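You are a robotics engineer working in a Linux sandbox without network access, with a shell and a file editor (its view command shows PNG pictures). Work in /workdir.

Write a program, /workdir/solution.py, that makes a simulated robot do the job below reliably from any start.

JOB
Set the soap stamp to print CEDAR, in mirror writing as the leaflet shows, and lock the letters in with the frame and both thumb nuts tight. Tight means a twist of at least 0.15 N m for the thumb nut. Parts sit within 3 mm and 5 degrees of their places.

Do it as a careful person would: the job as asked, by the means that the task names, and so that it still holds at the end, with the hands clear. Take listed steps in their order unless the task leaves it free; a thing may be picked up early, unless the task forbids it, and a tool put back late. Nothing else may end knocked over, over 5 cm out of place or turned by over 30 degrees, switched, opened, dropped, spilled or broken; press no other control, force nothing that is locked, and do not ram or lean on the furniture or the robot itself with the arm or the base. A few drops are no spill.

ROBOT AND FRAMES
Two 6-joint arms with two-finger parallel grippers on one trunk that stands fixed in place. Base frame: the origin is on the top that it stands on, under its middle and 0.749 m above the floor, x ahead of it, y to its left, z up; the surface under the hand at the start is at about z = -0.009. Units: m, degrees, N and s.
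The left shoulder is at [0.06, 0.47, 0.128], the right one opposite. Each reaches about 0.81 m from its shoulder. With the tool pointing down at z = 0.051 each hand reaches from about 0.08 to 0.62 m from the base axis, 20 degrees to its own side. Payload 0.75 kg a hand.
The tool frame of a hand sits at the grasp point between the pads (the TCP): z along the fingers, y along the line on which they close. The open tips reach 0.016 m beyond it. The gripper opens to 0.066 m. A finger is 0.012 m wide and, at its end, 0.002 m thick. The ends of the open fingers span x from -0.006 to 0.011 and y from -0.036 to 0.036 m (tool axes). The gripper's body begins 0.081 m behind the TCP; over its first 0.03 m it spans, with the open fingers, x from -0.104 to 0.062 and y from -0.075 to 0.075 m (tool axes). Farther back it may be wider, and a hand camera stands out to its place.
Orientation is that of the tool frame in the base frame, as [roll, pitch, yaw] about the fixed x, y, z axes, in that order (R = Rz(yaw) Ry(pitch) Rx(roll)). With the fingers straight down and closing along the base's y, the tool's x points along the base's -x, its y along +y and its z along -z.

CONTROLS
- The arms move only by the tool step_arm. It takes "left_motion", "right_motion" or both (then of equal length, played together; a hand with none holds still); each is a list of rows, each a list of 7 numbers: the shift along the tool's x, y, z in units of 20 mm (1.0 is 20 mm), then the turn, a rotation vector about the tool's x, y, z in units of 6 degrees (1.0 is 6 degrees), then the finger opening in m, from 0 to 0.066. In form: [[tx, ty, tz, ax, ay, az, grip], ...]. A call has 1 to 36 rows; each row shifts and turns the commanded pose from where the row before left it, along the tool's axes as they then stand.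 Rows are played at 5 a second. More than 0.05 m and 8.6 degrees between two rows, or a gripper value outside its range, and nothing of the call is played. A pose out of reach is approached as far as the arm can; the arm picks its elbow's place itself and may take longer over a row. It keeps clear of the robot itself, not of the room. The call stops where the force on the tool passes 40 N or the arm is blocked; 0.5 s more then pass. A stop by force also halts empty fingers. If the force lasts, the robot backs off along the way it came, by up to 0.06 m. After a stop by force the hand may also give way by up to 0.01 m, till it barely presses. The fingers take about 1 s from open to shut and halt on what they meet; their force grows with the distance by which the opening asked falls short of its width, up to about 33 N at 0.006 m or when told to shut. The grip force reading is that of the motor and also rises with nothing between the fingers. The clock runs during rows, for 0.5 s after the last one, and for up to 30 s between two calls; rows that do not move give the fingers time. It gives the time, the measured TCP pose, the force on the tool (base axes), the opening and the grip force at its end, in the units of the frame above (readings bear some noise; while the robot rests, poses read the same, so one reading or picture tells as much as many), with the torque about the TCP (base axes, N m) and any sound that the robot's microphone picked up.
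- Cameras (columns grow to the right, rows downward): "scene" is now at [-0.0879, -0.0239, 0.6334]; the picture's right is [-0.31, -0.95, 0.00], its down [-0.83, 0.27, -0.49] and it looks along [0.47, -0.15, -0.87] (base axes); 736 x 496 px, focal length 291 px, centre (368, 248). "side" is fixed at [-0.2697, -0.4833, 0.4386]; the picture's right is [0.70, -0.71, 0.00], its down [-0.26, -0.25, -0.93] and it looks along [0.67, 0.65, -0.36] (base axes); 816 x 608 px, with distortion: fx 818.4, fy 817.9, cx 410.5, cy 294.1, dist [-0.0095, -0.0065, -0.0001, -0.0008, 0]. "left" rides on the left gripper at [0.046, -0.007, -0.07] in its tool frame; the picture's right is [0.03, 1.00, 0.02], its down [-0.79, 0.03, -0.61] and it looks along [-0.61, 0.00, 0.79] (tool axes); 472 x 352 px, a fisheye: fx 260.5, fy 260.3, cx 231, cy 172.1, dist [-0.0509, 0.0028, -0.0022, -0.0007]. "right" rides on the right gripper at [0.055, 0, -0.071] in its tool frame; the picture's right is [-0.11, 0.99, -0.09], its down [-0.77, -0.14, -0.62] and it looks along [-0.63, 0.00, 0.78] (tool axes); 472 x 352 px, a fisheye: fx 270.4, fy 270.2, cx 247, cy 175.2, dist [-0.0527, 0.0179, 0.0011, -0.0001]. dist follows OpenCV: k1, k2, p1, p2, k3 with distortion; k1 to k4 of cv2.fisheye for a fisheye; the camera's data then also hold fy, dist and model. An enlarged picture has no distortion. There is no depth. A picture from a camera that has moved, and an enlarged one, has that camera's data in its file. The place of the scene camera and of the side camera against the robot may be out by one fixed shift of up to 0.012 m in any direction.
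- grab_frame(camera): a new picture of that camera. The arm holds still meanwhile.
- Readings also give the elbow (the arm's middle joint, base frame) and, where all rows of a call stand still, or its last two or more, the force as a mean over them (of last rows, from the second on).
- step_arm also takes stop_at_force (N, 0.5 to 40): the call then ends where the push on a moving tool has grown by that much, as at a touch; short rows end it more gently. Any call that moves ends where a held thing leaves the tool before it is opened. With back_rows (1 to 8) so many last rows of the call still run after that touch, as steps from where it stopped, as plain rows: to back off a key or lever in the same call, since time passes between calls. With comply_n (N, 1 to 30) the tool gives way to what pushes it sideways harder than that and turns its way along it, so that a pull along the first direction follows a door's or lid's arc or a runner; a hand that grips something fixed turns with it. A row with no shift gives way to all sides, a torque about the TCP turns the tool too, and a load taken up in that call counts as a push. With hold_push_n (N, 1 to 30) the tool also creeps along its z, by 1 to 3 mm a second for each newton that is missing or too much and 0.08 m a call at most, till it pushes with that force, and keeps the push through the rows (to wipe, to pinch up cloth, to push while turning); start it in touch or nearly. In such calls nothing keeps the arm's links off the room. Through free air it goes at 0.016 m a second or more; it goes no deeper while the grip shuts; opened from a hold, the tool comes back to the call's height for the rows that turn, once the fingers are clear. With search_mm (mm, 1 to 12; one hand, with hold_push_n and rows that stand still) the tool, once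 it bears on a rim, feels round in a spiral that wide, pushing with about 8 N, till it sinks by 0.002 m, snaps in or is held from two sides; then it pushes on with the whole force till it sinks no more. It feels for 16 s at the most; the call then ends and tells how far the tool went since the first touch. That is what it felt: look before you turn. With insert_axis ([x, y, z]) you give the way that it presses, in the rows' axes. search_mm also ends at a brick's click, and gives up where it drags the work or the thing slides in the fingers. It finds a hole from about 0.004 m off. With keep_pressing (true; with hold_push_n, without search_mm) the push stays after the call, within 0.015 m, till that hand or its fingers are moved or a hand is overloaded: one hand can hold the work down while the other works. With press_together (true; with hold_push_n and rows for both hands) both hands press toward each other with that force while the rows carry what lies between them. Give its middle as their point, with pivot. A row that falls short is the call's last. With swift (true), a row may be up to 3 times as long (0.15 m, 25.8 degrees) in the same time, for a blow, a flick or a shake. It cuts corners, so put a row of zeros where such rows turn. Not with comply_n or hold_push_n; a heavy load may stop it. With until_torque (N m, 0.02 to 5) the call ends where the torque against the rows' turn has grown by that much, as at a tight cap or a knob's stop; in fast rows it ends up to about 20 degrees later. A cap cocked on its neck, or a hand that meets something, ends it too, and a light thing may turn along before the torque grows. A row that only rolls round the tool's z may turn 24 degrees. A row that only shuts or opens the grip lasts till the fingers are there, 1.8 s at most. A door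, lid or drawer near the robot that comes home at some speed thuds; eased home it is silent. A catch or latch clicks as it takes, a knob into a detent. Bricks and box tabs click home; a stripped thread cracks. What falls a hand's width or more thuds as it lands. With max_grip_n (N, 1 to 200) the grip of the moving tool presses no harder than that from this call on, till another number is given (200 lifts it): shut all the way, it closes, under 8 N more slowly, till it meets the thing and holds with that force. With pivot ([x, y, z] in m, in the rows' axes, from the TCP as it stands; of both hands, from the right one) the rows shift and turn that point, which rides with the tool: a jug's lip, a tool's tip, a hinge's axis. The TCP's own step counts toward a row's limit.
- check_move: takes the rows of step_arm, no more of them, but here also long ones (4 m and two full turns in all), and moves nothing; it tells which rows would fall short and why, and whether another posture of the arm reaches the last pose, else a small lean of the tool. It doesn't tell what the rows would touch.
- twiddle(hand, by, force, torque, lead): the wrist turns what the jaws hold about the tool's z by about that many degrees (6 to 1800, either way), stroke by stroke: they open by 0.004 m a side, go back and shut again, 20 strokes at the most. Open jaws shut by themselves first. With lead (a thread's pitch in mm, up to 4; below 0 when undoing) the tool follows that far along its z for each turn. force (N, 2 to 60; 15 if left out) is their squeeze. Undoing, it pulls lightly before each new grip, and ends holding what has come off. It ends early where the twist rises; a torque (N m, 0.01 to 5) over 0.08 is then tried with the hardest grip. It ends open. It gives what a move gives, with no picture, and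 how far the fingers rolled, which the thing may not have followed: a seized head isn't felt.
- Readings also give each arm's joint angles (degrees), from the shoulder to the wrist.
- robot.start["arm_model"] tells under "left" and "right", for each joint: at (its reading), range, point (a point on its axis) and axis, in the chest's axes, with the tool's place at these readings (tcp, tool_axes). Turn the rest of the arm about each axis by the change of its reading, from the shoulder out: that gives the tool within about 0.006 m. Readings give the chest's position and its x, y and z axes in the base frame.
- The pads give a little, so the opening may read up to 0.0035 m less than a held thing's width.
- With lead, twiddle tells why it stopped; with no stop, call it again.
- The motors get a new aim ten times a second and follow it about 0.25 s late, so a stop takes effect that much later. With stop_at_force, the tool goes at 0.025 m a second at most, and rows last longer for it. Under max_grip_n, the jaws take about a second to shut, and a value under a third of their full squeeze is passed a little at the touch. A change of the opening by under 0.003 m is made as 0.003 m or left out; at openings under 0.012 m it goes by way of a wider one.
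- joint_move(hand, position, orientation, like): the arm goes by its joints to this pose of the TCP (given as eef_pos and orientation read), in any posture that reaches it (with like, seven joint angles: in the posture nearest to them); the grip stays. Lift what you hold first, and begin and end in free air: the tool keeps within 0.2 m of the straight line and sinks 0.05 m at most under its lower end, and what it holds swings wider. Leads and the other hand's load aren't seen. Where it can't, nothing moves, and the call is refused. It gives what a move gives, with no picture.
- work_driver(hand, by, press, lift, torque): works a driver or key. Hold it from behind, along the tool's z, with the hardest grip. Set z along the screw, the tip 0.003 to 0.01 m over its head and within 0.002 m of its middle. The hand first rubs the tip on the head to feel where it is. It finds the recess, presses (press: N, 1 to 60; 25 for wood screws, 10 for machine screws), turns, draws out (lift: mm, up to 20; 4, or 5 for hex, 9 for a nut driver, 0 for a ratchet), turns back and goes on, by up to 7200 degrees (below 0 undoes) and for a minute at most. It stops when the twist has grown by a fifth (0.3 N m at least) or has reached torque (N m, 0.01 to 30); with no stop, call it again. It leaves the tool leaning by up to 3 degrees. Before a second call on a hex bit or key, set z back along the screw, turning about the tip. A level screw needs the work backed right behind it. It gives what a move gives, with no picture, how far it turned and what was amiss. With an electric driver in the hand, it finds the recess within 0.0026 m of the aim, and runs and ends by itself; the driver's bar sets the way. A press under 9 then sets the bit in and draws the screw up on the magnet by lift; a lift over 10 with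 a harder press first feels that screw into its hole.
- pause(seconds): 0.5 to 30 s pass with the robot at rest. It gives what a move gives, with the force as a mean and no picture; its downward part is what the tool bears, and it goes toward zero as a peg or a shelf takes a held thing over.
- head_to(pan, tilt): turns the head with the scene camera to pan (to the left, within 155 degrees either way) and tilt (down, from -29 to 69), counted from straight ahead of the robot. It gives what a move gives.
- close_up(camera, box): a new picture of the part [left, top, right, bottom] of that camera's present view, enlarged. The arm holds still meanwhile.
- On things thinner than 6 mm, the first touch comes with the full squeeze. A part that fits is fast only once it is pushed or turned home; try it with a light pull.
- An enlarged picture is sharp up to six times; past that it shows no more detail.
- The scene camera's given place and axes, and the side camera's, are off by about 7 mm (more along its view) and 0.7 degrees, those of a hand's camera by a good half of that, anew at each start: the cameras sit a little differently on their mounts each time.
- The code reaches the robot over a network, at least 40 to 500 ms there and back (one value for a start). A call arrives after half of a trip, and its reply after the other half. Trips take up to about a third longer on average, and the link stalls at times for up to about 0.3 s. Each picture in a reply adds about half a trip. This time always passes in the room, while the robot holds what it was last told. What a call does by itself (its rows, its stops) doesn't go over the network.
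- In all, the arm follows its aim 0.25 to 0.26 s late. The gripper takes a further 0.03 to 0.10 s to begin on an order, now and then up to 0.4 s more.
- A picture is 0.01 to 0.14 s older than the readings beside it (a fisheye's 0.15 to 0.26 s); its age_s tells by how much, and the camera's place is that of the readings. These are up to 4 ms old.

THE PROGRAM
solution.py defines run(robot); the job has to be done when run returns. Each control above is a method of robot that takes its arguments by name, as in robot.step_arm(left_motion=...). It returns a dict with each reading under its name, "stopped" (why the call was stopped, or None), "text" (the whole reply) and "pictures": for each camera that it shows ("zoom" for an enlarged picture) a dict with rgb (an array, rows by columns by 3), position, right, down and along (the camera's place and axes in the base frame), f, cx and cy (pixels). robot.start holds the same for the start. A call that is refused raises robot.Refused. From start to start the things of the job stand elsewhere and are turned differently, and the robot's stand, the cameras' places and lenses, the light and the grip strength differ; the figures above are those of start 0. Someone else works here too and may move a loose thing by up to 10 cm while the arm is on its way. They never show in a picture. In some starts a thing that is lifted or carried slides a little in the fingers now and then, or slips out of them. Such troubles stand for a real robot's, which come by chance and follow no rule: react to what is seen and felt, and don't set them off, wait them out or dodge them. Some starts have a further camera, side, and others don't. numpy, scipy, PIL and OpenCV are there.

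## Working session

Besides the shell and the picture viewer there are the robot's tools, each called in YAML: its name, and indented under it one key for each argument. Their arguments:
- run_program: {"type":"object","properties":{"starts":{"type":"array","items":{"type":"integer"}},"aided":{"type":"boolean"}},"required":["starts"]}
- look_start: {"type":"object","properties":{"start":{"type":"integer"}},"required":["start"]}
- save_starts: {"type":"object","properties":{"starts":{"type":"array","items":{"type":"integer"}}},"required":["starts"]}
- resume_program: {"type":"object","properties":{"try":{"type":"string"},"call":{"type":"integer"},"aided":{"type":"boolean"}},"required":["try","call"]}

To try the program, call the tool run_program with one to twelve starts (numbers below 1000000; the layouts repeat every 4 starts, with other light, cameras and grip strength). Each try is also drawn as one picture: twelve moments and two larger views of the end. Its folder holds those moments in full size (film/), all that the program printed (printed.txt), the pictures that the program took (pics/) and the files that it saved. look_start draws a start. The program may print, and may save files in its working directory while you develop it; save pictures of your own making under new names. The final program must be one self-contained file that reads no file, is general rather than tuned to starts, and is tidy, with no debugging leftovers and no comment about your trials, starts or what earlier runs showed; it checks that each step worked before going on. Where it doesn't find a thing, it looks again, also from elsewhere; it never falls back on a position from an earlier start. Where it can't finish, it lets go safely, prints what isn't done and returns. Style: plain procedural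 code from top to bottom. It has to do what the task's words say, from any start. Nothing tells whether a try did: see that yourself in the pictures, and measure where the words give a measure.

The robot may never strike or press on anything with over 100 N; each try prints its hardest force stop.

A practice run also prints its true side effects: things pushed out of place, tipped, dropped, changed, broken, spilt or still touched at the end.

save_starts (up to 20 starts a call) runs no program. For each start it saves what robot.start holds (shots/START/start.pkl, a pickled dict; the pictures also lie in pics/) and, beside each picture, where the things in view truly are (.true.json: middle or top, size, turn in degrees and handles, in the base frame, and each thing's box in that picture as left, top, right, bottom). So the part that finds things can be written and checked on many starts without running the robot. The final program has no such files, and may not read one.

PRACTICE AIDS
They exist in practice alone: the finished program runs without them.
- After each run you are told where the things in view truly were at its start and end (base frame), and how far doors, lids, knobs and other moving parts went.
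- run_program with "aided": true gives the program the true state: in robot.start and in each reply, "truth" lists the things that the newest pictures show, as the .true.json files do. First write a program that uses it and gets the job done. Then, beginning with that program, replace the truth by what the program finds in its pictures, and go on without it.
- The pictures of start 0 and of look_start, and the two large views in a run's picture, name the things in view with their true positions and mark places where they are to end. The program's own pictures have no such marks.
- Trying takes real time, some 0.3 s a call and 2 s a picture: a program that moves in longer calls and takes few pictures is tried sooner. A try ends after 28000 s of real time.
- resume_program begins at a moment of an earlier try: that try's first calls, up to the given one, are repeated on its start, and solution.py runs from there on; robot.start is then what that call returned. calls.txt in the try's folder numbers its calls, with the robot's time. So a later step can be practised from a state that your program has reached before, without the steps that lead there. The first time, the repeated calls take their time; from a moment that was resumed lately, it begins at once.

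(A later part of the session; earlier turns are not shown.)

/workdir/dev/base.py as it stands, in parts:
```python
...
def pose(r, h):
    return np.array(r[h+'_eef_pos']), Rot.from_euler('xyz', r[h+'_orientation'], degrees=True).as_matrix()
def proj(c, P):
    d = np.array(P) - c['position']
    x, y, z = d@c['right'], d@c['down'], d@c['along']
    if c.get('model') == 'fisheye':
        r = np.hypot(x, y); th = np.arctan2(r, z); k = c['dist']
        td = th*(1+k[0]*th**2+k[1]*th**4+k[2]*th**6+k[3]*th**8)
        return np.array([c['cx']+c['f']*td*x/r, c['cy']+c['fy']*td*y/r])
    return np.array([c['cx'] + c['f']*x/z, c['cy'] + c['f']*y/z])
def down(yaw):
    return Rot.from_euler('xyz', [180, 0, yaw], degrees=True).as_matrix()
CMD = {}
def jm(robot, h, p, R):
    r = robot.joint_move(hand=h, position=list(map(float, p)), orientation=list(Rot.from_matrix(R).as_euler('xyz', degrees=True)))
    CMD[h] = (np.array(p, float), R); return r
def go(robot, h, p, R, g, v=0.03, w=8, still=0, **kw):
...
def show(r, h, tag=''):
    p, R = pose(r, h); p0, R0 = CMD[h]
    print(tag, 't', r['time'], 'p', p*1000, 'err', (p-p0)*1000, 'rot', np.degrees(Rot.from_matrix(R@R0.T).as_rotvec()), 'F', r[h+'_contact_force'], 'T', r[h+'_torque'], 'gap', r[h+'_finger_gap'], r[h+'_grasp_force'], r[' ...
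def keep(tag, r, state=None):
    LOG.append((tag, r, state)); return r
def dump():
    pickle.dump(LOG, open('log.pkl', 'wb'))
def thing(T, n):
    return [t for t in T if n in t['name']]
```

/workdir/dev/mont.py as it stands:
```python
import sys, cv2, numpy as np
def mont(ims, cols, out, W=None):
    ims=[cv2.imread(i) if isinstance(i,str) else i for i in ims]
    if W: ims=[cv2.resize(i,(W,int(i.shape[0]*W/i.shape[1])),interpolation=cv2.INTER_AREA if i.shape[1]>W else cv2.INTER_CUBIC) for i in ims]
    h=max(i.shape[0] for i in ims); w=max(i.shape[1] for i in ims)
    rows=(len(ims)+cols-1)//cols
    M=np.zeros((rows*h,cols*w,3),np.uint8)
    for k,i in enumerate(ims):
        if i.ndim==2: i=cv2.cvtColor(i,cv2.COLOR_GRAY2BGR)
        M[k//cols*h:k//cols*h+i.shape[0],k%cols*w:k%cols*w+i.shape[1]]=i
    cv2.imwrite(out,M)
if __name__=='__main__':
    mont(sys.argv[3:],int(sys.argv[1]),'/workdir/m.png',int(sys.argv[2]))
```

View /workdir/m.png

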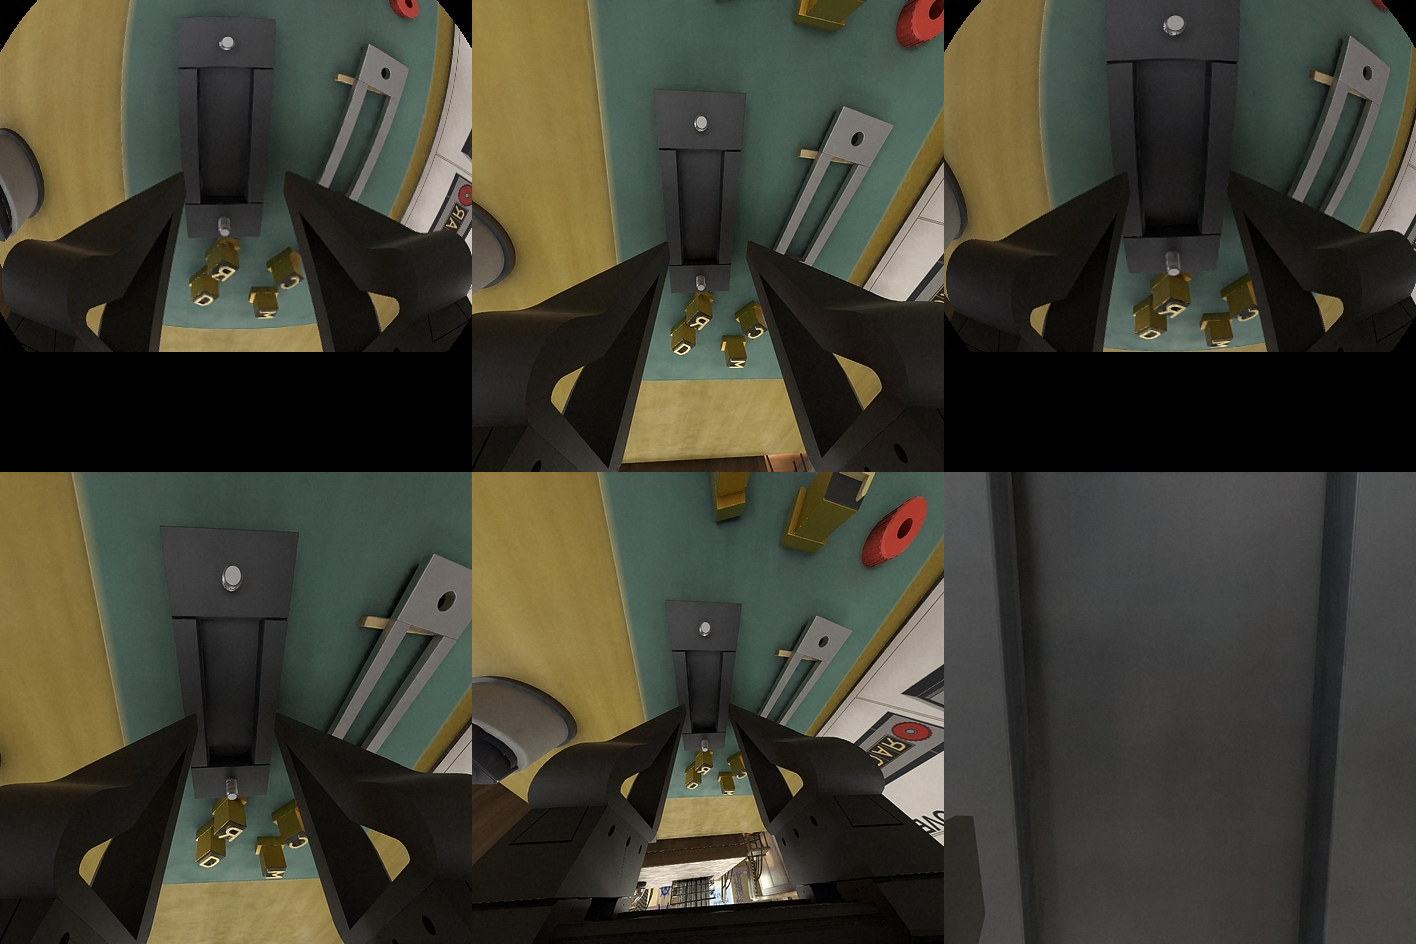

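```bash
cd /workdir; cat >> dev/base.py <<'E'
JI = [0, 1, 3, 4, 5, 6]
def fk(m, q, chest):
    R = np.eye(3); t = np.zeros(3); ax = []; pt = []
    for k, j in enumerate(JI):
        a = np.array(m['axis'][j]); a = a/np.linalg.norm(a); o = np.array(m['point'][j])
        ax.append(R@a); pt.append(R@o+t)
        Rj = Rot.from_rotvec(a*np.radians(q[k]-m['at'][j])).as_matrix()
        t = t+R@(o-Rj@o); R = R@Rj
    p = R@np.array(m['tcp'])+t
    J = np.array([np.r_[np.cross(a, p-o), a] for a, o in zip(ax, pt)]).T
    return p+chest, R@Rot.from_matrix(np.array(m['tool_axes']).T).as_matrix(), J
def ik(m, p, R, q, chest):
    q = np.array(q, float)
    for i in range(30):
        p1, R1, J = fk(m, q, chest)
        e = np.r_[p-p1, Rot.from_matrix(R@R1.T).as_rotvec()]
        if np.abs(e).max() < 1e-7: break
        d = np.degrees(np.linalg.solve(J.T@J+1e-6*np.eye(6), J.T@e)); q += d*min(1, 20/np.abs(d).max())
    return q
E
cat > dev/e2.py <<'E'
def run(robot):
    s = robot.start; T = s['truth']
    jm(robot, 'left', [0.25, 0.40, 0.25], down(180)); jm(robot, 'right', [0.25, -0.40, 0.25], down(180))
    robot.head_to(pan=5, tilt=55)
    r = robot.grab_frame(camera='scene'); c = r['pictures']['scene']
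    u, v = proj(c, thing(T, 'leaflet')[0]['centre'])
    robot.close_up(camera='scene', box=[int(u-100), int(v-67), int(u+100), int(v+67)])
    H = np.array(thing(T, 'holder')[0]['centre']); yaw = thing(T, 'holder')[0]['yaw']
    u, v = proj(c, H+[0.04, 0, 0])
    for du in (-70, 0, 70):
        keep('scene', robot.close_up(camera='scene', box=[int(u+du)-61, int(v)-41, int(u+du)+61, int(v)+41]))
    h = 'left' if H[1] > 0.05 else 'right'
    m = s['arm_model'][h]; ch = np.array(s['chest position'])
    r = go(robot, h, H+[0, 0, 0.12], down(yaw+180*(h=='left')), 0.04); show(r, h)
    q0 = ik(m, *CMD[h], np.array(r[h+'_joint angles'])[JI], ch)
    out = []
    seq = list(np.arange(0, 2.5, 0.125))+list(np.arange(2.5, -2.5, -0.125))+list(np.arange(-2.5, 0, 0.125))+[2.5, -2.5, 2, -2, 1.5, -1.5, 1.25, -1.25, 1, -1, .75, -.75, .5, -.5, 0]
    for d in seq:
        q = q0+d*np.array([1, 1, -1, 1, 1, 1])
        r = go(robot, h, *fk(m, q, ch)[:2], 0.04)
        qm = ik(m, *pose(r, h), q, ch)
        out.append(np.r_[q, qm, np.array(r[h+'_joint angles'])[JI], fk(m, qm, ch)[2].T@np.r_[r[h+'_contact_force'], r[h+'_torque']]])
    np.save('fr.npy', out)
    dump()
E
cat dev/base.py dev/e2.py > solution.py
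```

```text
(no output)
```

run_program:
  starts: [0,1,3]
  aided: true

```text
start 0: the program ran to its end; ended at 126 s after 104 calls; force stops 0; side effects: none; picture: runs/004_start0/film.png
truly, at the start (base frame, m): stamp type holder middle [0.281, 0.026, 0.019], turned -107.0 degrees; letter r block middle [0.31, 0.158, 0.017], turned -57.0 degrees; letter a block middle [0.265, -0.122, 0.017], turned 119.0 degrees; letter d block middle [0.256, -0.176, 0.017], turned 78.0 degrees; letter e block middle [0.37, 0.213, 0.017], turned 83.0 degrees; letter c block middle [0.327, -0.139, 0.017], turned 162.0 degrees; keeper frame middle [0.377, 0.002, 0.01], turned 91.0 degrees; thumb nut middle [0.417, 0.154, 0.006], turned 110.0 degrees; thumb nut middle [0.359, -0.161, 0.006], turned -36.0 degrees; letter t block middle [0.361, 0.155, 0.017], turned -99.0 degrees; letter l block middle [0.304, 0.223, 0.017], turned -98.0 degrees; letter m block middle [0.31, -0.188, 0.017], turned -99.0 degrees; soap stamp kit board middle [0.332, 0.015, -0.001], turned -99.0 degrees; leaflet middle [0.606, 0.051, 0.124], turned -98.0 degrees
truly, at the end (base frame, m): stamp type holder middle [0.281, 0.026, 0.019], turned -107.0 degrees; letter r block middle [0.31, 0.158, 0.017], turned -57.0 degrees; letter a block middle [0.265, -0.122, 0.017], turned 119.0 degrees; letter d block middle [0.256, -0.176, 0.017], turned 78.0 degrees; letter e block middle [0.37, 0.213, 0.017], turned 83.0 degrees; letter c block middle [0.327, -0.139, 0.017], turned 162.0 degrees; keeper frame middle [0.377, 0.002, 0.01], turned 91.0 degrees; thumb nut middle [0.417, 0.154, 0.006], turned 110.0 degrees; thumb nut middle [0.359, -0.161, 0.006], turned -36.0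 degrees; soap stamp kit board middle [0.332, 0.015, -0.001], turned -99.0 degrees; letter t block middle [0.361, 0.155, 0.017], turned -99.0 degrees; letter m block middle [0.31, -0.188, 0.017], turned -99.0 degrees; letter l block middle [0.304, 0.223, 0.017], turned -98.0 degrees; leaflet middle [0.606, 0.051, 0.124], turned -98.0 degrees
 t 12.8 p [280.   24.4 129.4] err [-1.  -1.6 -9.6] rot [-1.05  0.32 -0.2 ] F [-8.4, -19.7, -6.0] T [0.31, -0.09, -0.03] gap 0.04 0.1 None

start 1: the program ran to its end; ended at 82 s after 104 calls; force stops 0; side effects: none; picture: runs/004_start1/film.png
truly, at the start (base frame, m): stamp type holder middle [0.253, 0.128, 0.021], turned -98.0 degrees; letter r block middle [0.272, -0.016, 0.019], turned 74.0 degrees; letter a block middle [0.244, 0.229, 0.019], turned 59.0 degrees; letter d block middle [0.306, 0.287, 0.019], turned 2.0 degrees; letter e block middle [0.267, -0.052, 0.019], turned -21.0 degrees; letter c block middle [0.348, 0.012, 0.019], turned -168.0 degrees; keeper frame middle [0.357, 0.129, 0.014], turned 89.0 degrees; thumb nut middle [0.353, 0.283, 0.009], turned -70.0 degrees; thumb nut middle [0.408, 0.011, 0.009], turned -127.0 degrees; letter m block middle [0.344, -0.05, 0.019], turned -83.0 degrees; soap stamp kit board middle [0.314, 0.124, 0.003], turned -83.0 degrees; letter t block middle [0.308, 0.249, 0.019], turned -83.0 degrees; letter l block middle [0.23, 0.292, 0.019], turned -83.0 degrees; leaflet middle [0.597, 0.15, 0.128], turned -89.0 degrees
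truly, at the end (base frame, m): stamp type holder middle [0.253, 0.128, 0.021], turned -98.0 degrees; letter r block middle [0.272, -0.016, 0.019], turned 74.0 degrees; letter a block middle [0.244, 0.229, 0.019], turned 59.0 degrees; letter d block middle [0.306, 0.287, 0.019], turned 2.0 degrees; letter e block middle [0.267, -0.052, 0.019], turned -21.0 degrees; letter c block middle [0.348, 0.012, 0.019], turned -168.0 degrees; keeper frame middle [0.357, 0.129, 0.014], turned 89.0 degrees; thumb nut middle [0.353, 0.283, 0.009], turned -70.0 degrees; thumb nut middle [0.408, 0.011, 0.009], turned -127.0 degrees; soap stamp kit board middle [0.314, 0.124, 0.003], turned -83.0 degrees; letter t block middle [0.308, 0.249, 0.019], turned -83.0 degrees; letter l block middle [0.23, 0.292, 0.019], turned -83.0 degrees; letter m block middle [0.344, -0.05, 0.019], turned -83.0 degrees; leaflet middle [0.597, 0.15, 0.128], turned -89.0 degrees
 t 8.6 p [251.3 133.  134.7] err [-1.7  5.  -6.3] rot [1.21 0.74 0.51] F [-5.9, 10.0, -2.8] T [0.01, 0.09, 0.02] gap 0.0401 0.0 None

start 3: the program ran to its end; ended at 104 s after 104 calls; force stops 0; side effects: none; picture: runs/004_start3/film.png
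truly, at the start (base frame, m): stamp type holder middle [0.302, -0.005, 0.018], turned -99.0 degrees; letter r block middle [0.324, 0.126, 0.017], turned -129.0 degrees; letter a block middle [0.277, -0.18, 0.017], turned -142.0 degrees; letter d block middle [0.36, -0.132, 0.017], turned -109.0 degrees; letter e block middle [0.287, -0.117, 0.017], turned 3.0 degrees; letter c block middle [0.392, 0.173, 0.017], turned -168.0 degrees; keeper frame middle [0.4, -0.003, 0.01], turned 80.0 degrees; thumb nut middle [0.432, 0.14, 0.005], turned 129.0 degrees; thumb nut middle [0.4, -0.16, 0.005], turned 11.0 degrees; letter t block middle [0.375, 0.132, 0.017], turned -96.0 degrees; letter l block middle [0.315, 0.193, 0.017], turned -96.0 degrees; soap stamp kit board middle [0.354, 0.001, -0.002], turned -96.0 degrees; letter m block middle [0.342, -0.186, 0.017], turned -96.0 degrees; leaflet middle [0.614, -0.002, 0.123], turned -93.0 degrees
truly, at the end (base frame, m): stamp type holder middle [0.302, -0.005, 0.018], turned -99.0 degrees; letter r block middle [0.324, 0.126, 0.017], turned -129.0 degrees; letter a block middle [0.277, -0.18, 0.017], turned -142.0 degrees; letter d block middle [0.36, -0.132, 0.017], turned -109.0 degrees; letter e block middle [0.287, -0.117, 0.017], turned 3.0 degrees; letter c block middle [0.392, 0.173, 0.017], turned -168.0 degrees; keeper frame middle [0.4, -0.003, 0.01], turned 80.0 degrees; thumb nut middle [0.432, 0.14, 0.005], turned 129.0 degrees; thumb nut middle [0.4, -0.16, 0.005], turned 11.0 degrees; soap stamp kit board middle [0.354, 0.001, -0.002], turned -96.0 degrees; letter t block middle [0.375, 0.132, 0.017], turned -96.0 degrees; letter l block middle [0.315, 0.193, 0.017], turned -96.0 degrees; letter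 m block middle [0.342, -0.186, 0.017], turned -96.0 degrees; leaflet middle [0.614, -0.002, 0.123], turned -93.0 degrees
 t 10.6 p [302.4  -9.6 130.5] err [ 0.4 -4.6 -7.5] rot [-1.01  0.67 -0.5 ] F [-10.2, -18.4, -4.9] T [0.1, -0.2, 0.01] gap 0.0401 0.0 None
```

```bash
cd /workdir; python3 -c "import matplotlib; print(matplotlib.__version__)"; pip list 2>/dev/null | head -40;  python3 dev/mont.py 2 0 runs/004_start*/pics/005_zoom.png runs/003_start2/pics/005_zoom.png
```

```text
Traceback (most recent call last):
  File "<string>", line 1, in <module>
    import matplotlib; print(matplotlib.__version__)
    ^^^^^^^^^^^^^^^^^
ModuleNotFoundError: No module named 'matplotlib'
[ WARN:0@0.007] global loadsave.cpp:275 findDecoder imread_('runs/004_start*/pics/005_zoom.png'): can't open/read file: check file path/integrity
Traceback (most recent call last):
  File "/workdir/dev/mont.py", line 13, in <module>
    mont(sys.argv[3:],int(sys.argv[1]),'/workdir/m.png',int(sys.argv[2]))
    ~~~~^^^^^^^^^^^^^^^^^^^^^^^^^^^^^^^^^^^^^^^^^^^^^^^^^^^^^^^^^^^^^^^^^
  File "/workdir/dev/mont.py", line 5, in mont
    h=max(i.shape[0] for i in ims); w=max(i.shape[1] for i in ims)
  File "/workdir/dev/mont.py", line 5, in <genexpr>
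    h=max(i.shape[0] for i in ims); w=max(i.shape[1] for i in ims)
          ^^^^^^^
AttributeError: 'NoneType' object has no attribute 'shape'
```

View /workdir/m.png

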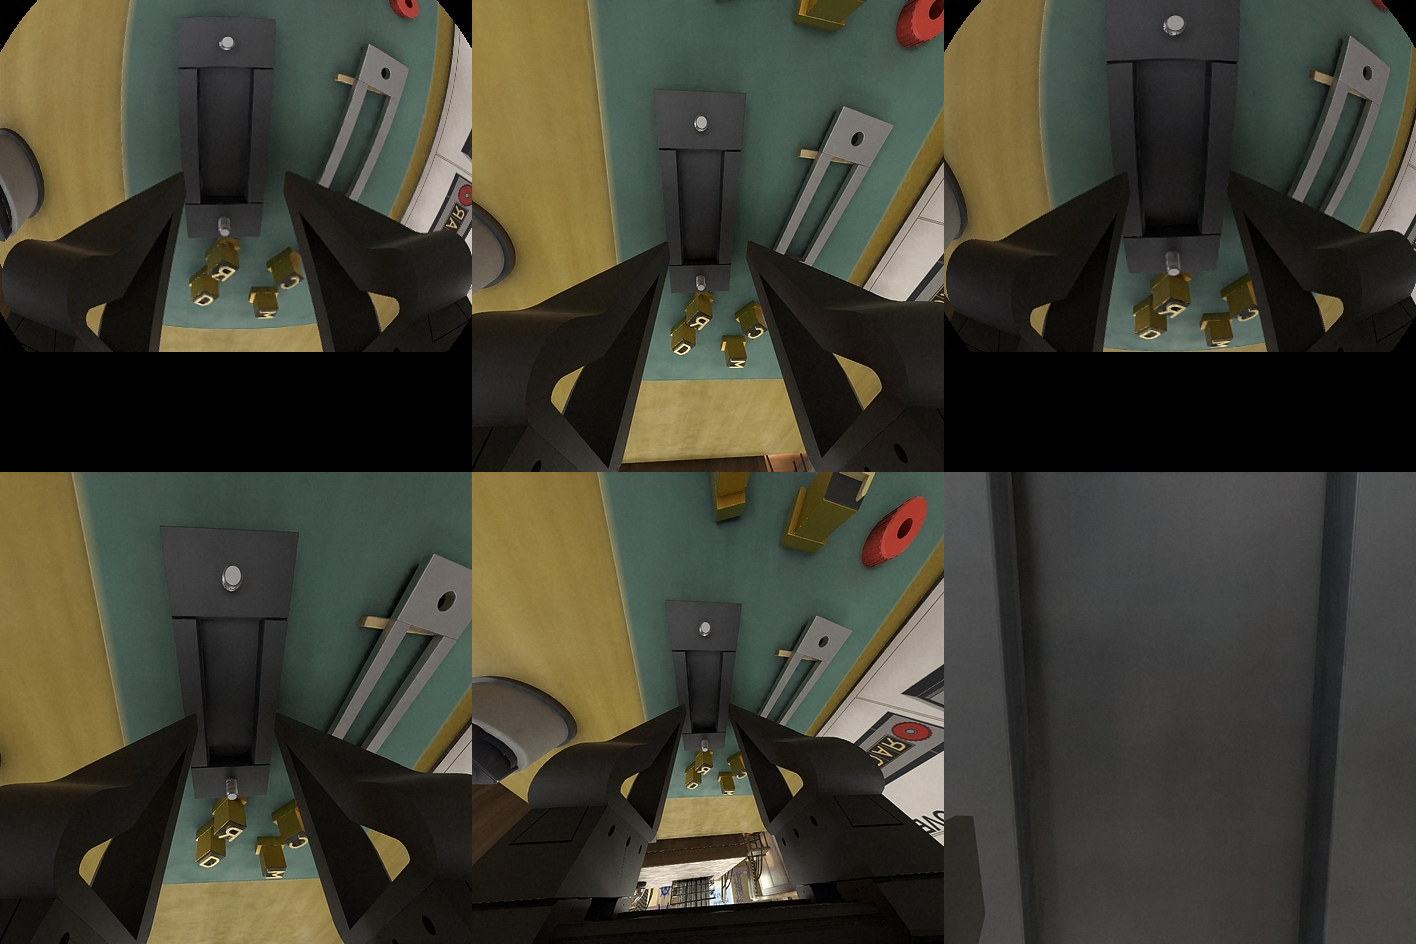

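```bash
cd /workdir; ls runs/004_start0 runs/004_start0/pics/*.png; cat > dev/pl.py <<'E'
import numpy as np, cv2
def plot(series, W=400, H=220, title=''):
    im=np.full((H,W,3),255,np.uint8)
    X=np.concatenate([s[0] for s in series]); Y=np.concatenate([s[1] for s in series])
    x0,x1,y0,y1=X.min(),X.max()+1e-9,Y.min(),Y.max()+1e-9
    f=lambda x,y:(int(10+(x-x0)/(x1-x0)*(W-20)),int(H-10-(y-y0)/(y1-y0)*(H-35)))
    cv2.line(im,f(x0,0),f(x1,0),(180,180,180))
    for k,s in enumerate(series):
        c=[(200,0,0),(0,0,200),(0,150,0),(0,150,200),(150,0,150),(0,0,0)][k%6]
        P=[f(*p) for p in zip(*s)]
        for a,b in zip(P,P[1:]): cv2.line(im,a,b,c,1,cv2.LINE_AA)
    cv2.putText(im,f'{title} x[{x0:.2f},{x1:.2f}] y[{y0:.2f},{y1:.2f}]',(5,14),0,0.42,(0,0,0))
    return im
E
cat > t1.py <<'E'
import sys; sys.path.insert(0,'dev')
from pl import *; from mont import *
import glob
ims=[]
D=[np.load(f'runs/004_start{i}/fr.npy') for i in (0,1,3)]
for j in range(6):
    ims.append(plot([(np.arange(len(d)),d[:,6+j]-d[:,j]) for d in D],title=f'j{j}'))
for j in range(6):
    ims.append(plot([(d[:,6+j]-d[:,j],d[:,18+j]) for d in D],title=f'tau{j}'))
    print([np.polyfit(d[:,6+j]-d[:,j],d[:,18+j],1).round(2) for d in D], [np.std(d[:,6+j]-d[:,12+j]).round(3) for d in D], [np.mean(d[:,6+j]-d[:,12+j]).round(3) for d in D])
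print([d[0,:6].round(1) for d in D])
mont(ims,3,'m.png')
mont([sorted(glob.glob(f'runs/{r}/pics/*zoom.png'))[0] for r in ('004_start0','004_start1','003_start2','004_start3')],2,'m2.png',600)
E
python3 t1.py
```

```text
runs/004_start0/pics/000_left.png
runs/004_start0/pics/000_right.png
runs/004_start0/pics/000_scene.png
runs/004_start0/pics/000_side.png
runs/004_start0/pics/005_scene.png
runs/004_start0/pics/006_zoom.png
runs/004_start0/pics/007_zoom.png
runs/004_start0/pics/008_zoom.png
runs/004_start0/pics/009_zoom.png

runs/004_start0:
calls.txt
film
film.png
fr.npy
log.pkl
pics
printed.txt
solution.py
[array([0.76, 0.02]), array([0.7 , 0.03]), array([0.73, 0.02])] [np.float64(0.035), np.float64(0.036), np.float64(0.033)] [np.float64(0.004), np.float64(-0.016), np.float64(0.013)]
[array([-0.13,  0.88]), array([-0.73,  1.05]), array([-1.06,  1.95])] [np.float64(0.056), np.float64(0.035), np.float64(0.051)] [np.float64(-0.036), np.float64(0.015), np.float64(-0.03)]
[array([ 1.53, -0.55]), array([ 6.84, -3.07]), array([ 6.79, -3.42])] [np.float64(0.092), np.float64(0.048), np.float64(0.073)] [np.float64(0.061), np.float64(-0.026), np.float64(0.051)]
[array([0.63, 0.02]), array([0.71, 0.04]), array([ 0.56, -0.03])] [np.float64(0.043), np.float64(0.034), np.float64(0.036)] [np.float64(0.002), np.float64(-0.008), np.float64(-0.004)]
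[array([-1.32, -0.2 ]), array([-5.5 , -0.09]), array([-6.38, -0.22])] [np.float64(0.077), np.float64(0.052), np.float64(0.067)] [np.float64(-0.034), np.float64(0.001), np.float64(-0.024)]
[array([0.02, 0.  ]), array([ 0.13, -0.  ]), array([0.04, 0.01])] [np.float64(0.041), np.float64(0.05), np.float64(0.039)] [np.float64(0.004), np.float64(-0.004), np.float64(0.014)]
[array([66. , 41.7, 43.2, -0. , 95.1, -7.1]), array([ 60.6,   8.3,  96.2,  -0. ,  75.5, -37.5]), array([ 62.5,  35.9,  53.8,  -0. ,  90.4, -18.5])]
```

View /workdir/m.png

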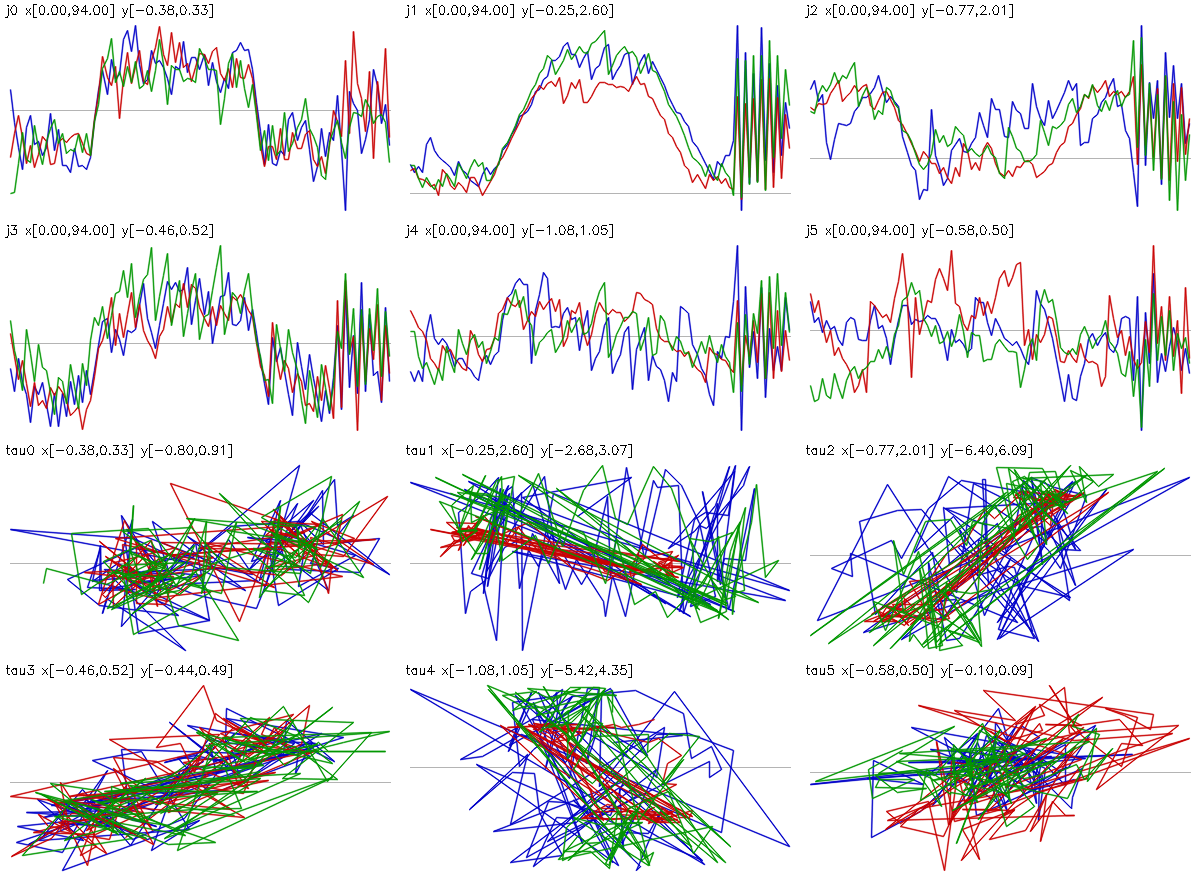

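View /workdir/m2.png

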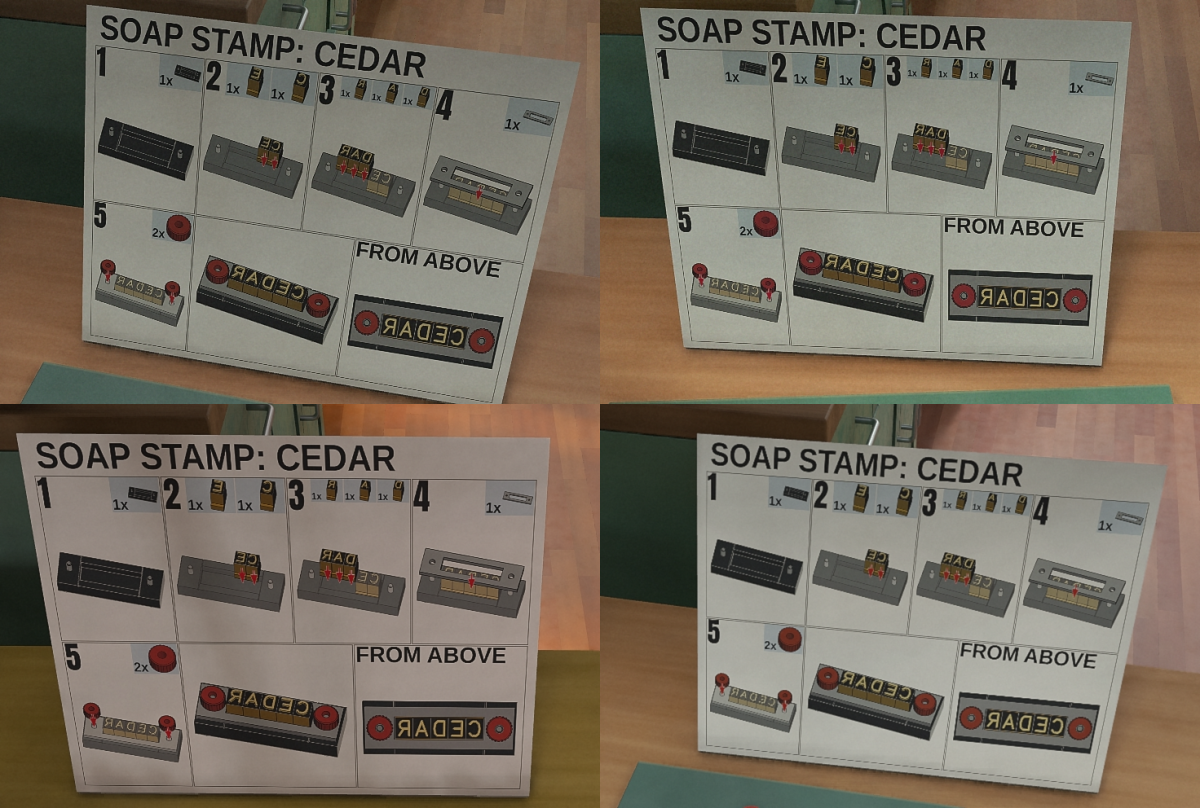

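```bash
cd /workdir; cat > t1.py <<'E'
import numpy as np
np.set_printoptions(precision=2,suppress=True,linewidth=200)
d=np.load('runs/004_start1/fr.npy')
for k in list(range(18,50))+list(range(80,95)): print(k,(d[k,0]-d[0,0]).round(3),(d[k,12:18]-d[0,:6])*[1,1,-1,1,1,1])
E
python3 t1.py; sed -n 20,30p runs/004_start0/calls.txt
```

```text
18 2.25 [2.14 2.25 1.32 1.83 2.04 2.38]
19 2.375 [2.24 2.45 1.32 2.03 2.14 2.38]
20 2.5 [2.34 2.65 1.62 2.23 2.34 2.58]
21 2.375 [2.34 2.65 1.62 2.23 2.34 2.58]
22 2.25 [2.34 2.65 1.62 2.23 2.44 2.58]
23 2.125 [2.34 2.65 1.62 2.13 2.44 2.58]
24 2.0 [2.14 2.65 1.62 2.13 2.44 2.08]
25 1.875 [1.94 2.65 1.62 2.13 2.24 1.58]
26 1.75 [1.94 2.65 1.62 1.73 2.04 1.88]
27 1.625 [1.64 2.65 1.62 1.83 2.04 1.58]
28 1.5 [1.64 2.65 1.32 1.53 1.54 1.58]
29 1.375 [1.54 2.65 1.32 1.53 1.54 1.58]
30 1.25 [1.34 2.65 1.32 1.53 1.54 1.38]
31 1.125 [1.24 2.65 1.22 1.23 1.44 1.38]
32 1.0 [1.14 2.65 1.22 1.23 1.44 1.28]
33 0.875 [1.04 2.45 1.02 0.93 1.24 1.18]
34 0.75 [0.84 2.45 1.02 0.73 1.14 0.98]
35 0.625 [0.74 2.35 0.92 0.63 1.04 0.98]
36 0.5 [0.74 2.15 0.62 0.43 0.84 0.58]
37 0.375 [0.74 2.15 0.62 0.43 0.84 0.48]
38 0.25 [0.44 1.65 0.12 0.33 0.24 0.28]
39 0.125 [0.34 1.65 0.02 0.33 0.24 0.08]
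40 0.0 [0.34 1.65 0.02 0.13 0.24 0.08]
41 -0.125 [ 0.04  1.55 -0.08  0.13  0.24 -0.02]
42 -0.25 [ 0.04  1.55 -0.08 -0.07  0.24 -0.02]
43 -0.375 [-0.16  1.05 -0.48 -0.07 -0.36 -0.32]
44 -0.5 [-0.36  0.85 -0.78 -0.27 -0.56 -0.42]
45 -0.625 [-0.46  0.85 -0.78 -0.27 -0.56 -0.52]
46 -0.75 [-0.56  0.85 -0.78 -0.47 -0.56 -0.62]
47 -0.875 [-0.66  0.75 -0.78 -0.67 -0.56 -0.62]
48 -1.0 [-0.76  0.75 -0.78 -0.87 -0.66 -0.62]
49 -1.125 [-0.86  0.55 -0.98 -1.07 -0.96 -0.72]
80 2.5 [2.54 2.55 1.22 2.13 2.04 2.38]
81 -2.5 [-2.56 -1.05 -2.48 -2.27 -2.16 -2.72]
82 2.0 [1.94 1.95 0.62 1.73 1.44 1.78]
83 -2.0 [-1.76 -0.65 -2.18 -1.67 -2.06 -1.92]
84 1.5 [1.44 1.75 0.52 1.43 1.24 1.48]
85 -1.5 [-1.16 -0.05 -1.58 -1.47 -1.36 -0.92]
86 1.25 [1.34 1.35 0.12 0.73 0.94 1.18]
87 -1.25 [-1.16  0.45 -1.08 -1.07 -0.86 -1.12]
88 1.0 [ 0.94  1.05 -0.28  0.83  0.54  0.88]
89 -1.0 [-0.86  0.75 -0.68 -0.97 -0.46 -0.72]
90 0.75 [ 0.64  0.75 -0.48  0.63  0.24  0.58]
91 -0.75 [-0.66  0.75 -0.68 -0.47 -0.46 -0.72]
92 0.5 [ 0.44  0.75 -0.58  0.23  0.14  0.18]
93 -0.5 [-0.26  0.75 -0.48 -0.37 -0.46 -0.22]
94 0.0 [-0.06  0.75 -0.58 -0.17 -0.16 -0.12]
20 25.1 s step_arm
21 26.4 s step_arm
22 27.6 s step_arm
23 28.7 s step_arm
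24 29.8 s step_arm
25 31.0 s step_arm
26 32.2 s step_arm
27 33.5 s step_arm
28 34.6 s step_arm
29 35.7 s step_arm
30 37.0 s step_arm
```

```bash
cd /workdir; cat > dev/e3.py <<'E'
def run(robot):
    s = robot.start; T = s['truth']; keep('start', s)
    PARK = {'left': [0.25, 0.40, 0.25], 'right': [0.25, -0.40, 0.25]}
    for h in PARK: jm(robot, h, PARK[h], down(180))
    robot.head_to(pan=5, tilt=55)
    r = keep('scene0', robot.grab_frame(camera='scene')); c = r['pictures']['scene']
    H = np.array(thing(T, 'holder')[0]['centre']); yaw = thing(T, 'holder')[0]['yaw']
    u, v = proj(c, H+[0.04, 0, 0])
    keep('scenew', robot.close_up(camera='scene', box=[int(u)-160, int(v)-108, int(u)+160, int(v)+108]))
    for du in (-70, 0, 70):
        keep('scene', robot.close_up(camera='scene', box=[int(u+du)-61, int(v)-41, int(u+du)+61, int(v)+41]))
    if 'side' in s['pictures']:
        for n in ('holder', 'frame', 'letter c', 'letter e'):
            u, v = proj(s['pictures']['side'], thing(T, n)[0]['centre'])
            keep('side', robot.close_up(camera='side', box=[int(u)-80, int(v)-60, int(u)+80, int(v)+60]))
    for h in PARK:
        sh = np.array([0.06, 0.47 if h == 'left' else -0.47]); cc = s['pictures'][h]
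        def shot(tag, r, half, dv=0):
            return keep(tag, robot.close_up(camera=h, box=[int(cc['cx'])-half, max(0, int(cc['cy'])-half+dv), int(cc['cx'])+half, min(352, int(cc['cy'])+half+dv)]), (h, r, CMD[h]))
        for g in (0.066, 0.045, 0.025, 0.0):
            r = go(robot, h, *CMD[h], g, still=3); shot('fing', r, 110, 20)
        y0 = yaw+180*(h == 'left')
        P = [(H+[0, 0, 0.13], y0), (H+[0, 0, 0.13], 180), (H+[0, 0, 0.07], 180), (H+[0, 0, 0.07], y0), (H+[0, 0, 0.1], y0+(-150 if h == 'right' else 150))]
        P += [(np.array(thing(T, 'frame')[0]['centre'])+[0, 0, 0.07], a) for a in (180, y0)]
        for t in thing(T, 'nut')+[thing(T, 'letter '+a)[0] for a in 'cedar']:
            if (t['centre'][1] > H[1]) == (h == 'left'):
                P += [(np.array(t['centre'])*[1, 1, 0]+[0, 0, H[2]+z], a) for a, z in ((180, 0.11), (y0, 0.06))]
        for p, a in P:
            d = p[:2]-sh; p[:2] = sh+d*min(1, 0.55/np.linalg.norm(d))
            r = go(robot, h, p, down(a), 0.05, still=2); shot('hand', r, 150)
        go(robot, h, CMD[h][0]+[0, 0, 0.05], down(180), 0.05)
        jm(robot, h, PARK[h], down(180))
    dump()
E
cat dev/base.py dev/e3.py > solution.py
```

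```text
(no output)
```

run_program:
  starts: [0,1,2,3]
  aided: true

```text
start 0: the program ran to its end; ended at 163 s after 88 calls; force stops 0; side effects: none; picture: runs/005_start0/film.png
truly, at the start (base frame, m): stamp type holder middle [0.281, 0.026, 0.019], turned -107.0 degrees; letter r block middle [0.31, 0.158, 0.017], turned -57.0 degrees; letter a block middle [0.265, -0.122, 0.017], turned 119.0 degrees; letter d block middle [0.256, -0.176, 0.017], turned 78.0 degrees; letter e block middle [0.37, 0.213, 0.017], turned 83.0 degrees; letter c block middle [0.327, -0.139, 0.017], turned 162.0 degrees; keeper frame middle [0.377, 0.002, 0.01], turned 91.0 degrees; thumb nut middle [0.417, 0.154, 0.006], turned 110.0 degrees; thumb nut middle [0.359, -0.161, 0.006], turned -36.0 degrees; letter t block middle [0.361, 0.155, 0.017], turned -99.0 degrees; letter l block middle [0.304, 0.223, 0.017], turned -98.0 degrees; letter m block middle [0.31, -0.188, 0.017], turned -99.0 degrees; soap stamp kit board middle [0.332, 0.015, -0.001], turned -99.0 degrees; leaflet middle [0.606, 0.051, 0.124], turned -98.0 degrees
truly, at the end (base frame, m): stamp type holder middle [0.281, 0.026, 0.019], turned -107.0 degrees; letter r block middle [0.31, 0.158, 0.017], turned -57.0 degrees; letter a block middle [0.265, -0.122, 0.017], turned 119.0 degrees; letter d block middle [0.256, -0.176, 0.017], turned 78.0 degrees; letter e block middle [0.37, 0.213, 0.017], turned 83.0 degrees; letter c block middle [0.327, -0.139, 0.017], turned 162.0 degrees; keeper frame middle [0.377, 0.002, 0.01], turned 91.0 degrees; thumb nut middle [0.417, 0.154, 0.006], turned 110.0 degrees; thumb nut middle [0.359, -0.161, 0.006], turned -36.0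 degrees; letter l block middle [0.304, 0.223, 0.017], turned -98.0 degrees; letter m block middle [0.31, -0.188, 0.017], turned -99.0 degrees; letter t block middle [0.361, 0.155, 0.017], turned -99.0 degrees

start 1: the program ran to its end; ended at 122 s after 88 calls; force stops 0; side effects: none; picture: runs/005_start1/film.png
truly, at the start (base frame, m): stamp type holder middle [0.253, 0.128, 0.021], turned -98.0 degrees; letter r block middle [0.272, -0.016, 0.019], turned 74.0 degrees; letter a block middle [0.244, 0.229, 0.019], turned 59.0 degrees; letter d block middle [0.306, 0.287, 0.019], turned 2.0 degrees; letter e block middle [0.267, -0.052, 0.019], turned -21.0 degrees; letter c block middle [0.348, 0.012, 0.019], turned -168.0 degrees; keeper frame middle [0.357, 0.129, 0.014], turned 89.0 degrees; thumb nut middle [0.353, 0.283, 0.009], turned -70.0 degrees; thumb nut middle [0.408, 0.011, 0.009], turned -127.0 degrees; letter m block middle [0.344, -0.05, 0.019], turned -83.0 degrees; soap stamp kit board middle [0.314, 0.124, 0.003], turned -83.0 degrees; letter t block middle [0.308, 0.249, 0.019], turned -83.0 degrees; letter l block middle [0.23, 0.292, 0.019], turned -83.0 degrees; leaflet middle [0.597, 0.15, 0.128], turned -89.0 degrees
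truly, at the end (base frame, m): stamp type holder middle [0.253, 0.128, 0.021], turned -98.0 degrees; letter r block middle [0.272, -0.016, 0.019], turned 74.0 degrees; letter a block middle [0.244, 0.229, 0.019], turned 59.0 degrees; letter d block middle [0.306, 0.287, 0.019], turned 2.0 degrees; letter e block middle [0.267, -0.052, 0.019], turned -21.0 degrees; letter c block middle [0.348, 0.012, 0.019], turned -168.0 degrees; keeper frame middle [0.357, 0.129, 0.014], turned 89.0 degrees; thumb nut middle [0.353, 0.283, 0.009], turned -70.0 degrees; thumb nut middle [0.408, 0.011, 0.009], turned -127.0 degrees; letter l block middle [0.23, 0.292, 0.019], turned -83.0 degrees; letter t block middle [0.308, 0.249, 0.019], turned -83.0 degrees; soap stamp kit board middle [0.314, 0.124, 0.003], turned -83.0 degrees; letter m block middle [0.344, -0.05, 0.019], turned -83.0 degrees

start 2: the program ran to its end; ended at 126 s after 88 calls; force stops 0; side effects: none; picture: runs/005_start2/film.png
truly, at the start (base frame, m): stamp type holder middle [0.228, 0.082, 0.021], turned -78.0 degrees; letter r block middle [0.25, -0.029, 0.02], turned -24.0 degrees; letter a block middle [0.213, 0.232, 0.02], turned -156.0 degrees; letter d block middle [0.24, -0.075, 0.02], turned 151.0 degrees; letter e block middle [0.287, 0.282, 0.02], turned -45.0 degrees; letter c block middle [0.316, -0.037, 0.02], turned -34.0 degrees; keeper frame middle [0.335, 0.1, 0.013], turned -92.0 degrees; thumb nut middle [0.347, 0.241, 0.009], turned 154.0 degrees; thumb nut middle [0.385, -0.041, 0.009], turned -154.0 degrees; letter m block middle [0.311, -0.095, 0.02], turned -84.0 degrees; soap stamp kit board middle [0.283, 0.093, 0.002], turned -84.0 degrees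; letter t block middle [0.277, 0.228, 0.02], turned -84.0 degrees; letter l block middle [0.201, 0.276, 0.02], turned -84.0 degrees; leaflet middle [0.541, 0.176, 0.127], turned -85.0 degrees
truly, at the end (base frame, m): stamp type holder middle [0.228, 0.082, 0.021], turned -78.0 degrees; letter r block middle [0.25, -0.029, 0.02], turned -24.0 degrees; letter a block middle [0.213, 0.232, 0.02], turned -156.0 degrees; letter d block middle [0.24, -0.075, 0.02], turned 151.0 degrees; letter e block middle [0.287, 0.282, 0.02], turned -45.0 degrees; letter c block middle [0.316, -0.037, 0.02], turned -34.0 degrees; keeper frame middle [0.335, 0.1, 0.013], turned -92.0 degrees; thumb nut middle [0.347, 0.241, 0.009], turned 154.0 degrees; thumb nut middle [0.385, -0.041, 0.009], turned -154.0 degrees; letter l block middle [0.201, 0.276, 0.02], turned -84.0 degrees; letter t block middle [0.277, 0.228, 0.02], turned -84.0 degrees; letter m block middle [0.311, -0.095, 0.02], turned -84.0 degrees; soap stamp kit board middle [0.283, 0.093, 0.002], turned -84.0 degrees; leaflet middle [0.541, 0.176, 0.127], turned -85.0 degrees

start 3: the program ran to its end; ended at 143 s after 88 calls; force stops 0; side effects: none; picture: runs/005_start3/film.png
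truly, at the start (base frame, m): stamp type holder middle [0.302, -0.005, 0.018], turned -99.0 degrees; letter r block middle [0.324, 0.126, 0.017], turned -129.0 degrees; letter a block middle [0.277, -0.18, 0.017], turned -142.0 degrees; letter d block middle [0.36, -0.132, 0.017], turned -109.0 degrees; letter e block middle [0.287, -0.117, 0.017], turned 3.0 degrees; letter c block middle [0.392, 0.173, 0.017], turned -168.0 degrees; keeper frame middle [0.4, -0.003, 0.01], turned 80.0 degrees; thumb nut middle [0.432, 0.14, 0.005], turned 129.0 degrees; thumb nut middle [0.4, -0.16, 0.005], turned 11.0 degrees; letter t block middle [0.375, 0.132, 0.017], turned -96.0 degrees; letter l block middle [0.315, 0.193, 0.017], turned -96.0 degrees; soap stamp kit board middle [0.354, 0.001, -0.002], turned -96.0 degrees; letter m block middle [0.342, -0.186, 0.017], turned -96.0 degrees; leaflet middle [0.614, -0.002, 0.123], turned -93.0 degrees
truly, at the end (base frame, m): stamp type holder middle [0.302, -0.005, 0.018], turned -99.0 degrees; letter r block middle [0.324, 0.126, 0.017], turned -129.0 degrees; letter a block middle [0.277, -0.18, 0.017], turned -142.0 degrees; letter d block middle [0.36, -0.132, 0.017], turned -109.0 degrees; letter e block middle [0.287, -0.117, 0.017], turned 3.0 degrees; letter c block middle [0.392, 0.173, 0.017], turned -168.0 degrees; keeper frame middle [0.4, -0.003, 0.01], turned 80.0 degrees; thumb nut middle [0.432, 0.14, 0.005], turned 129.0 degrees; thumb nut middle [0.4, -0.16, 0.005], turned 11.0 degrees; letter l block middle [0.315, 0.193, 0.017], turned -96.0 degrees; letter m block middle [0.342, -0.186, 0.017], turned -96.0 degrees; letter t block middle [0.375, 0.132, 0.017], turned -96.0 degrees
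```

```bash
cd /workdir; cat > t1.py <<'E'
import sys; sys.path.insert(0,'dev')
from mont import *; import pickle
L=pickle.load(open('runs/005_start0/log.pkl','rb'))
ims=[]
for k,(t,r,s) in enumerate(L):
    if t in('fing','hand'):
        i=r['pictures']['zoom']['rgb'][...,::-1].copy(); cv2.putText(i,str(k),(5,30),0,1,(0,255,255),2); ims.append(i)
mont(ims,6,'m.png',260)
E
python3 t1.py
```

```text
(no output)
```

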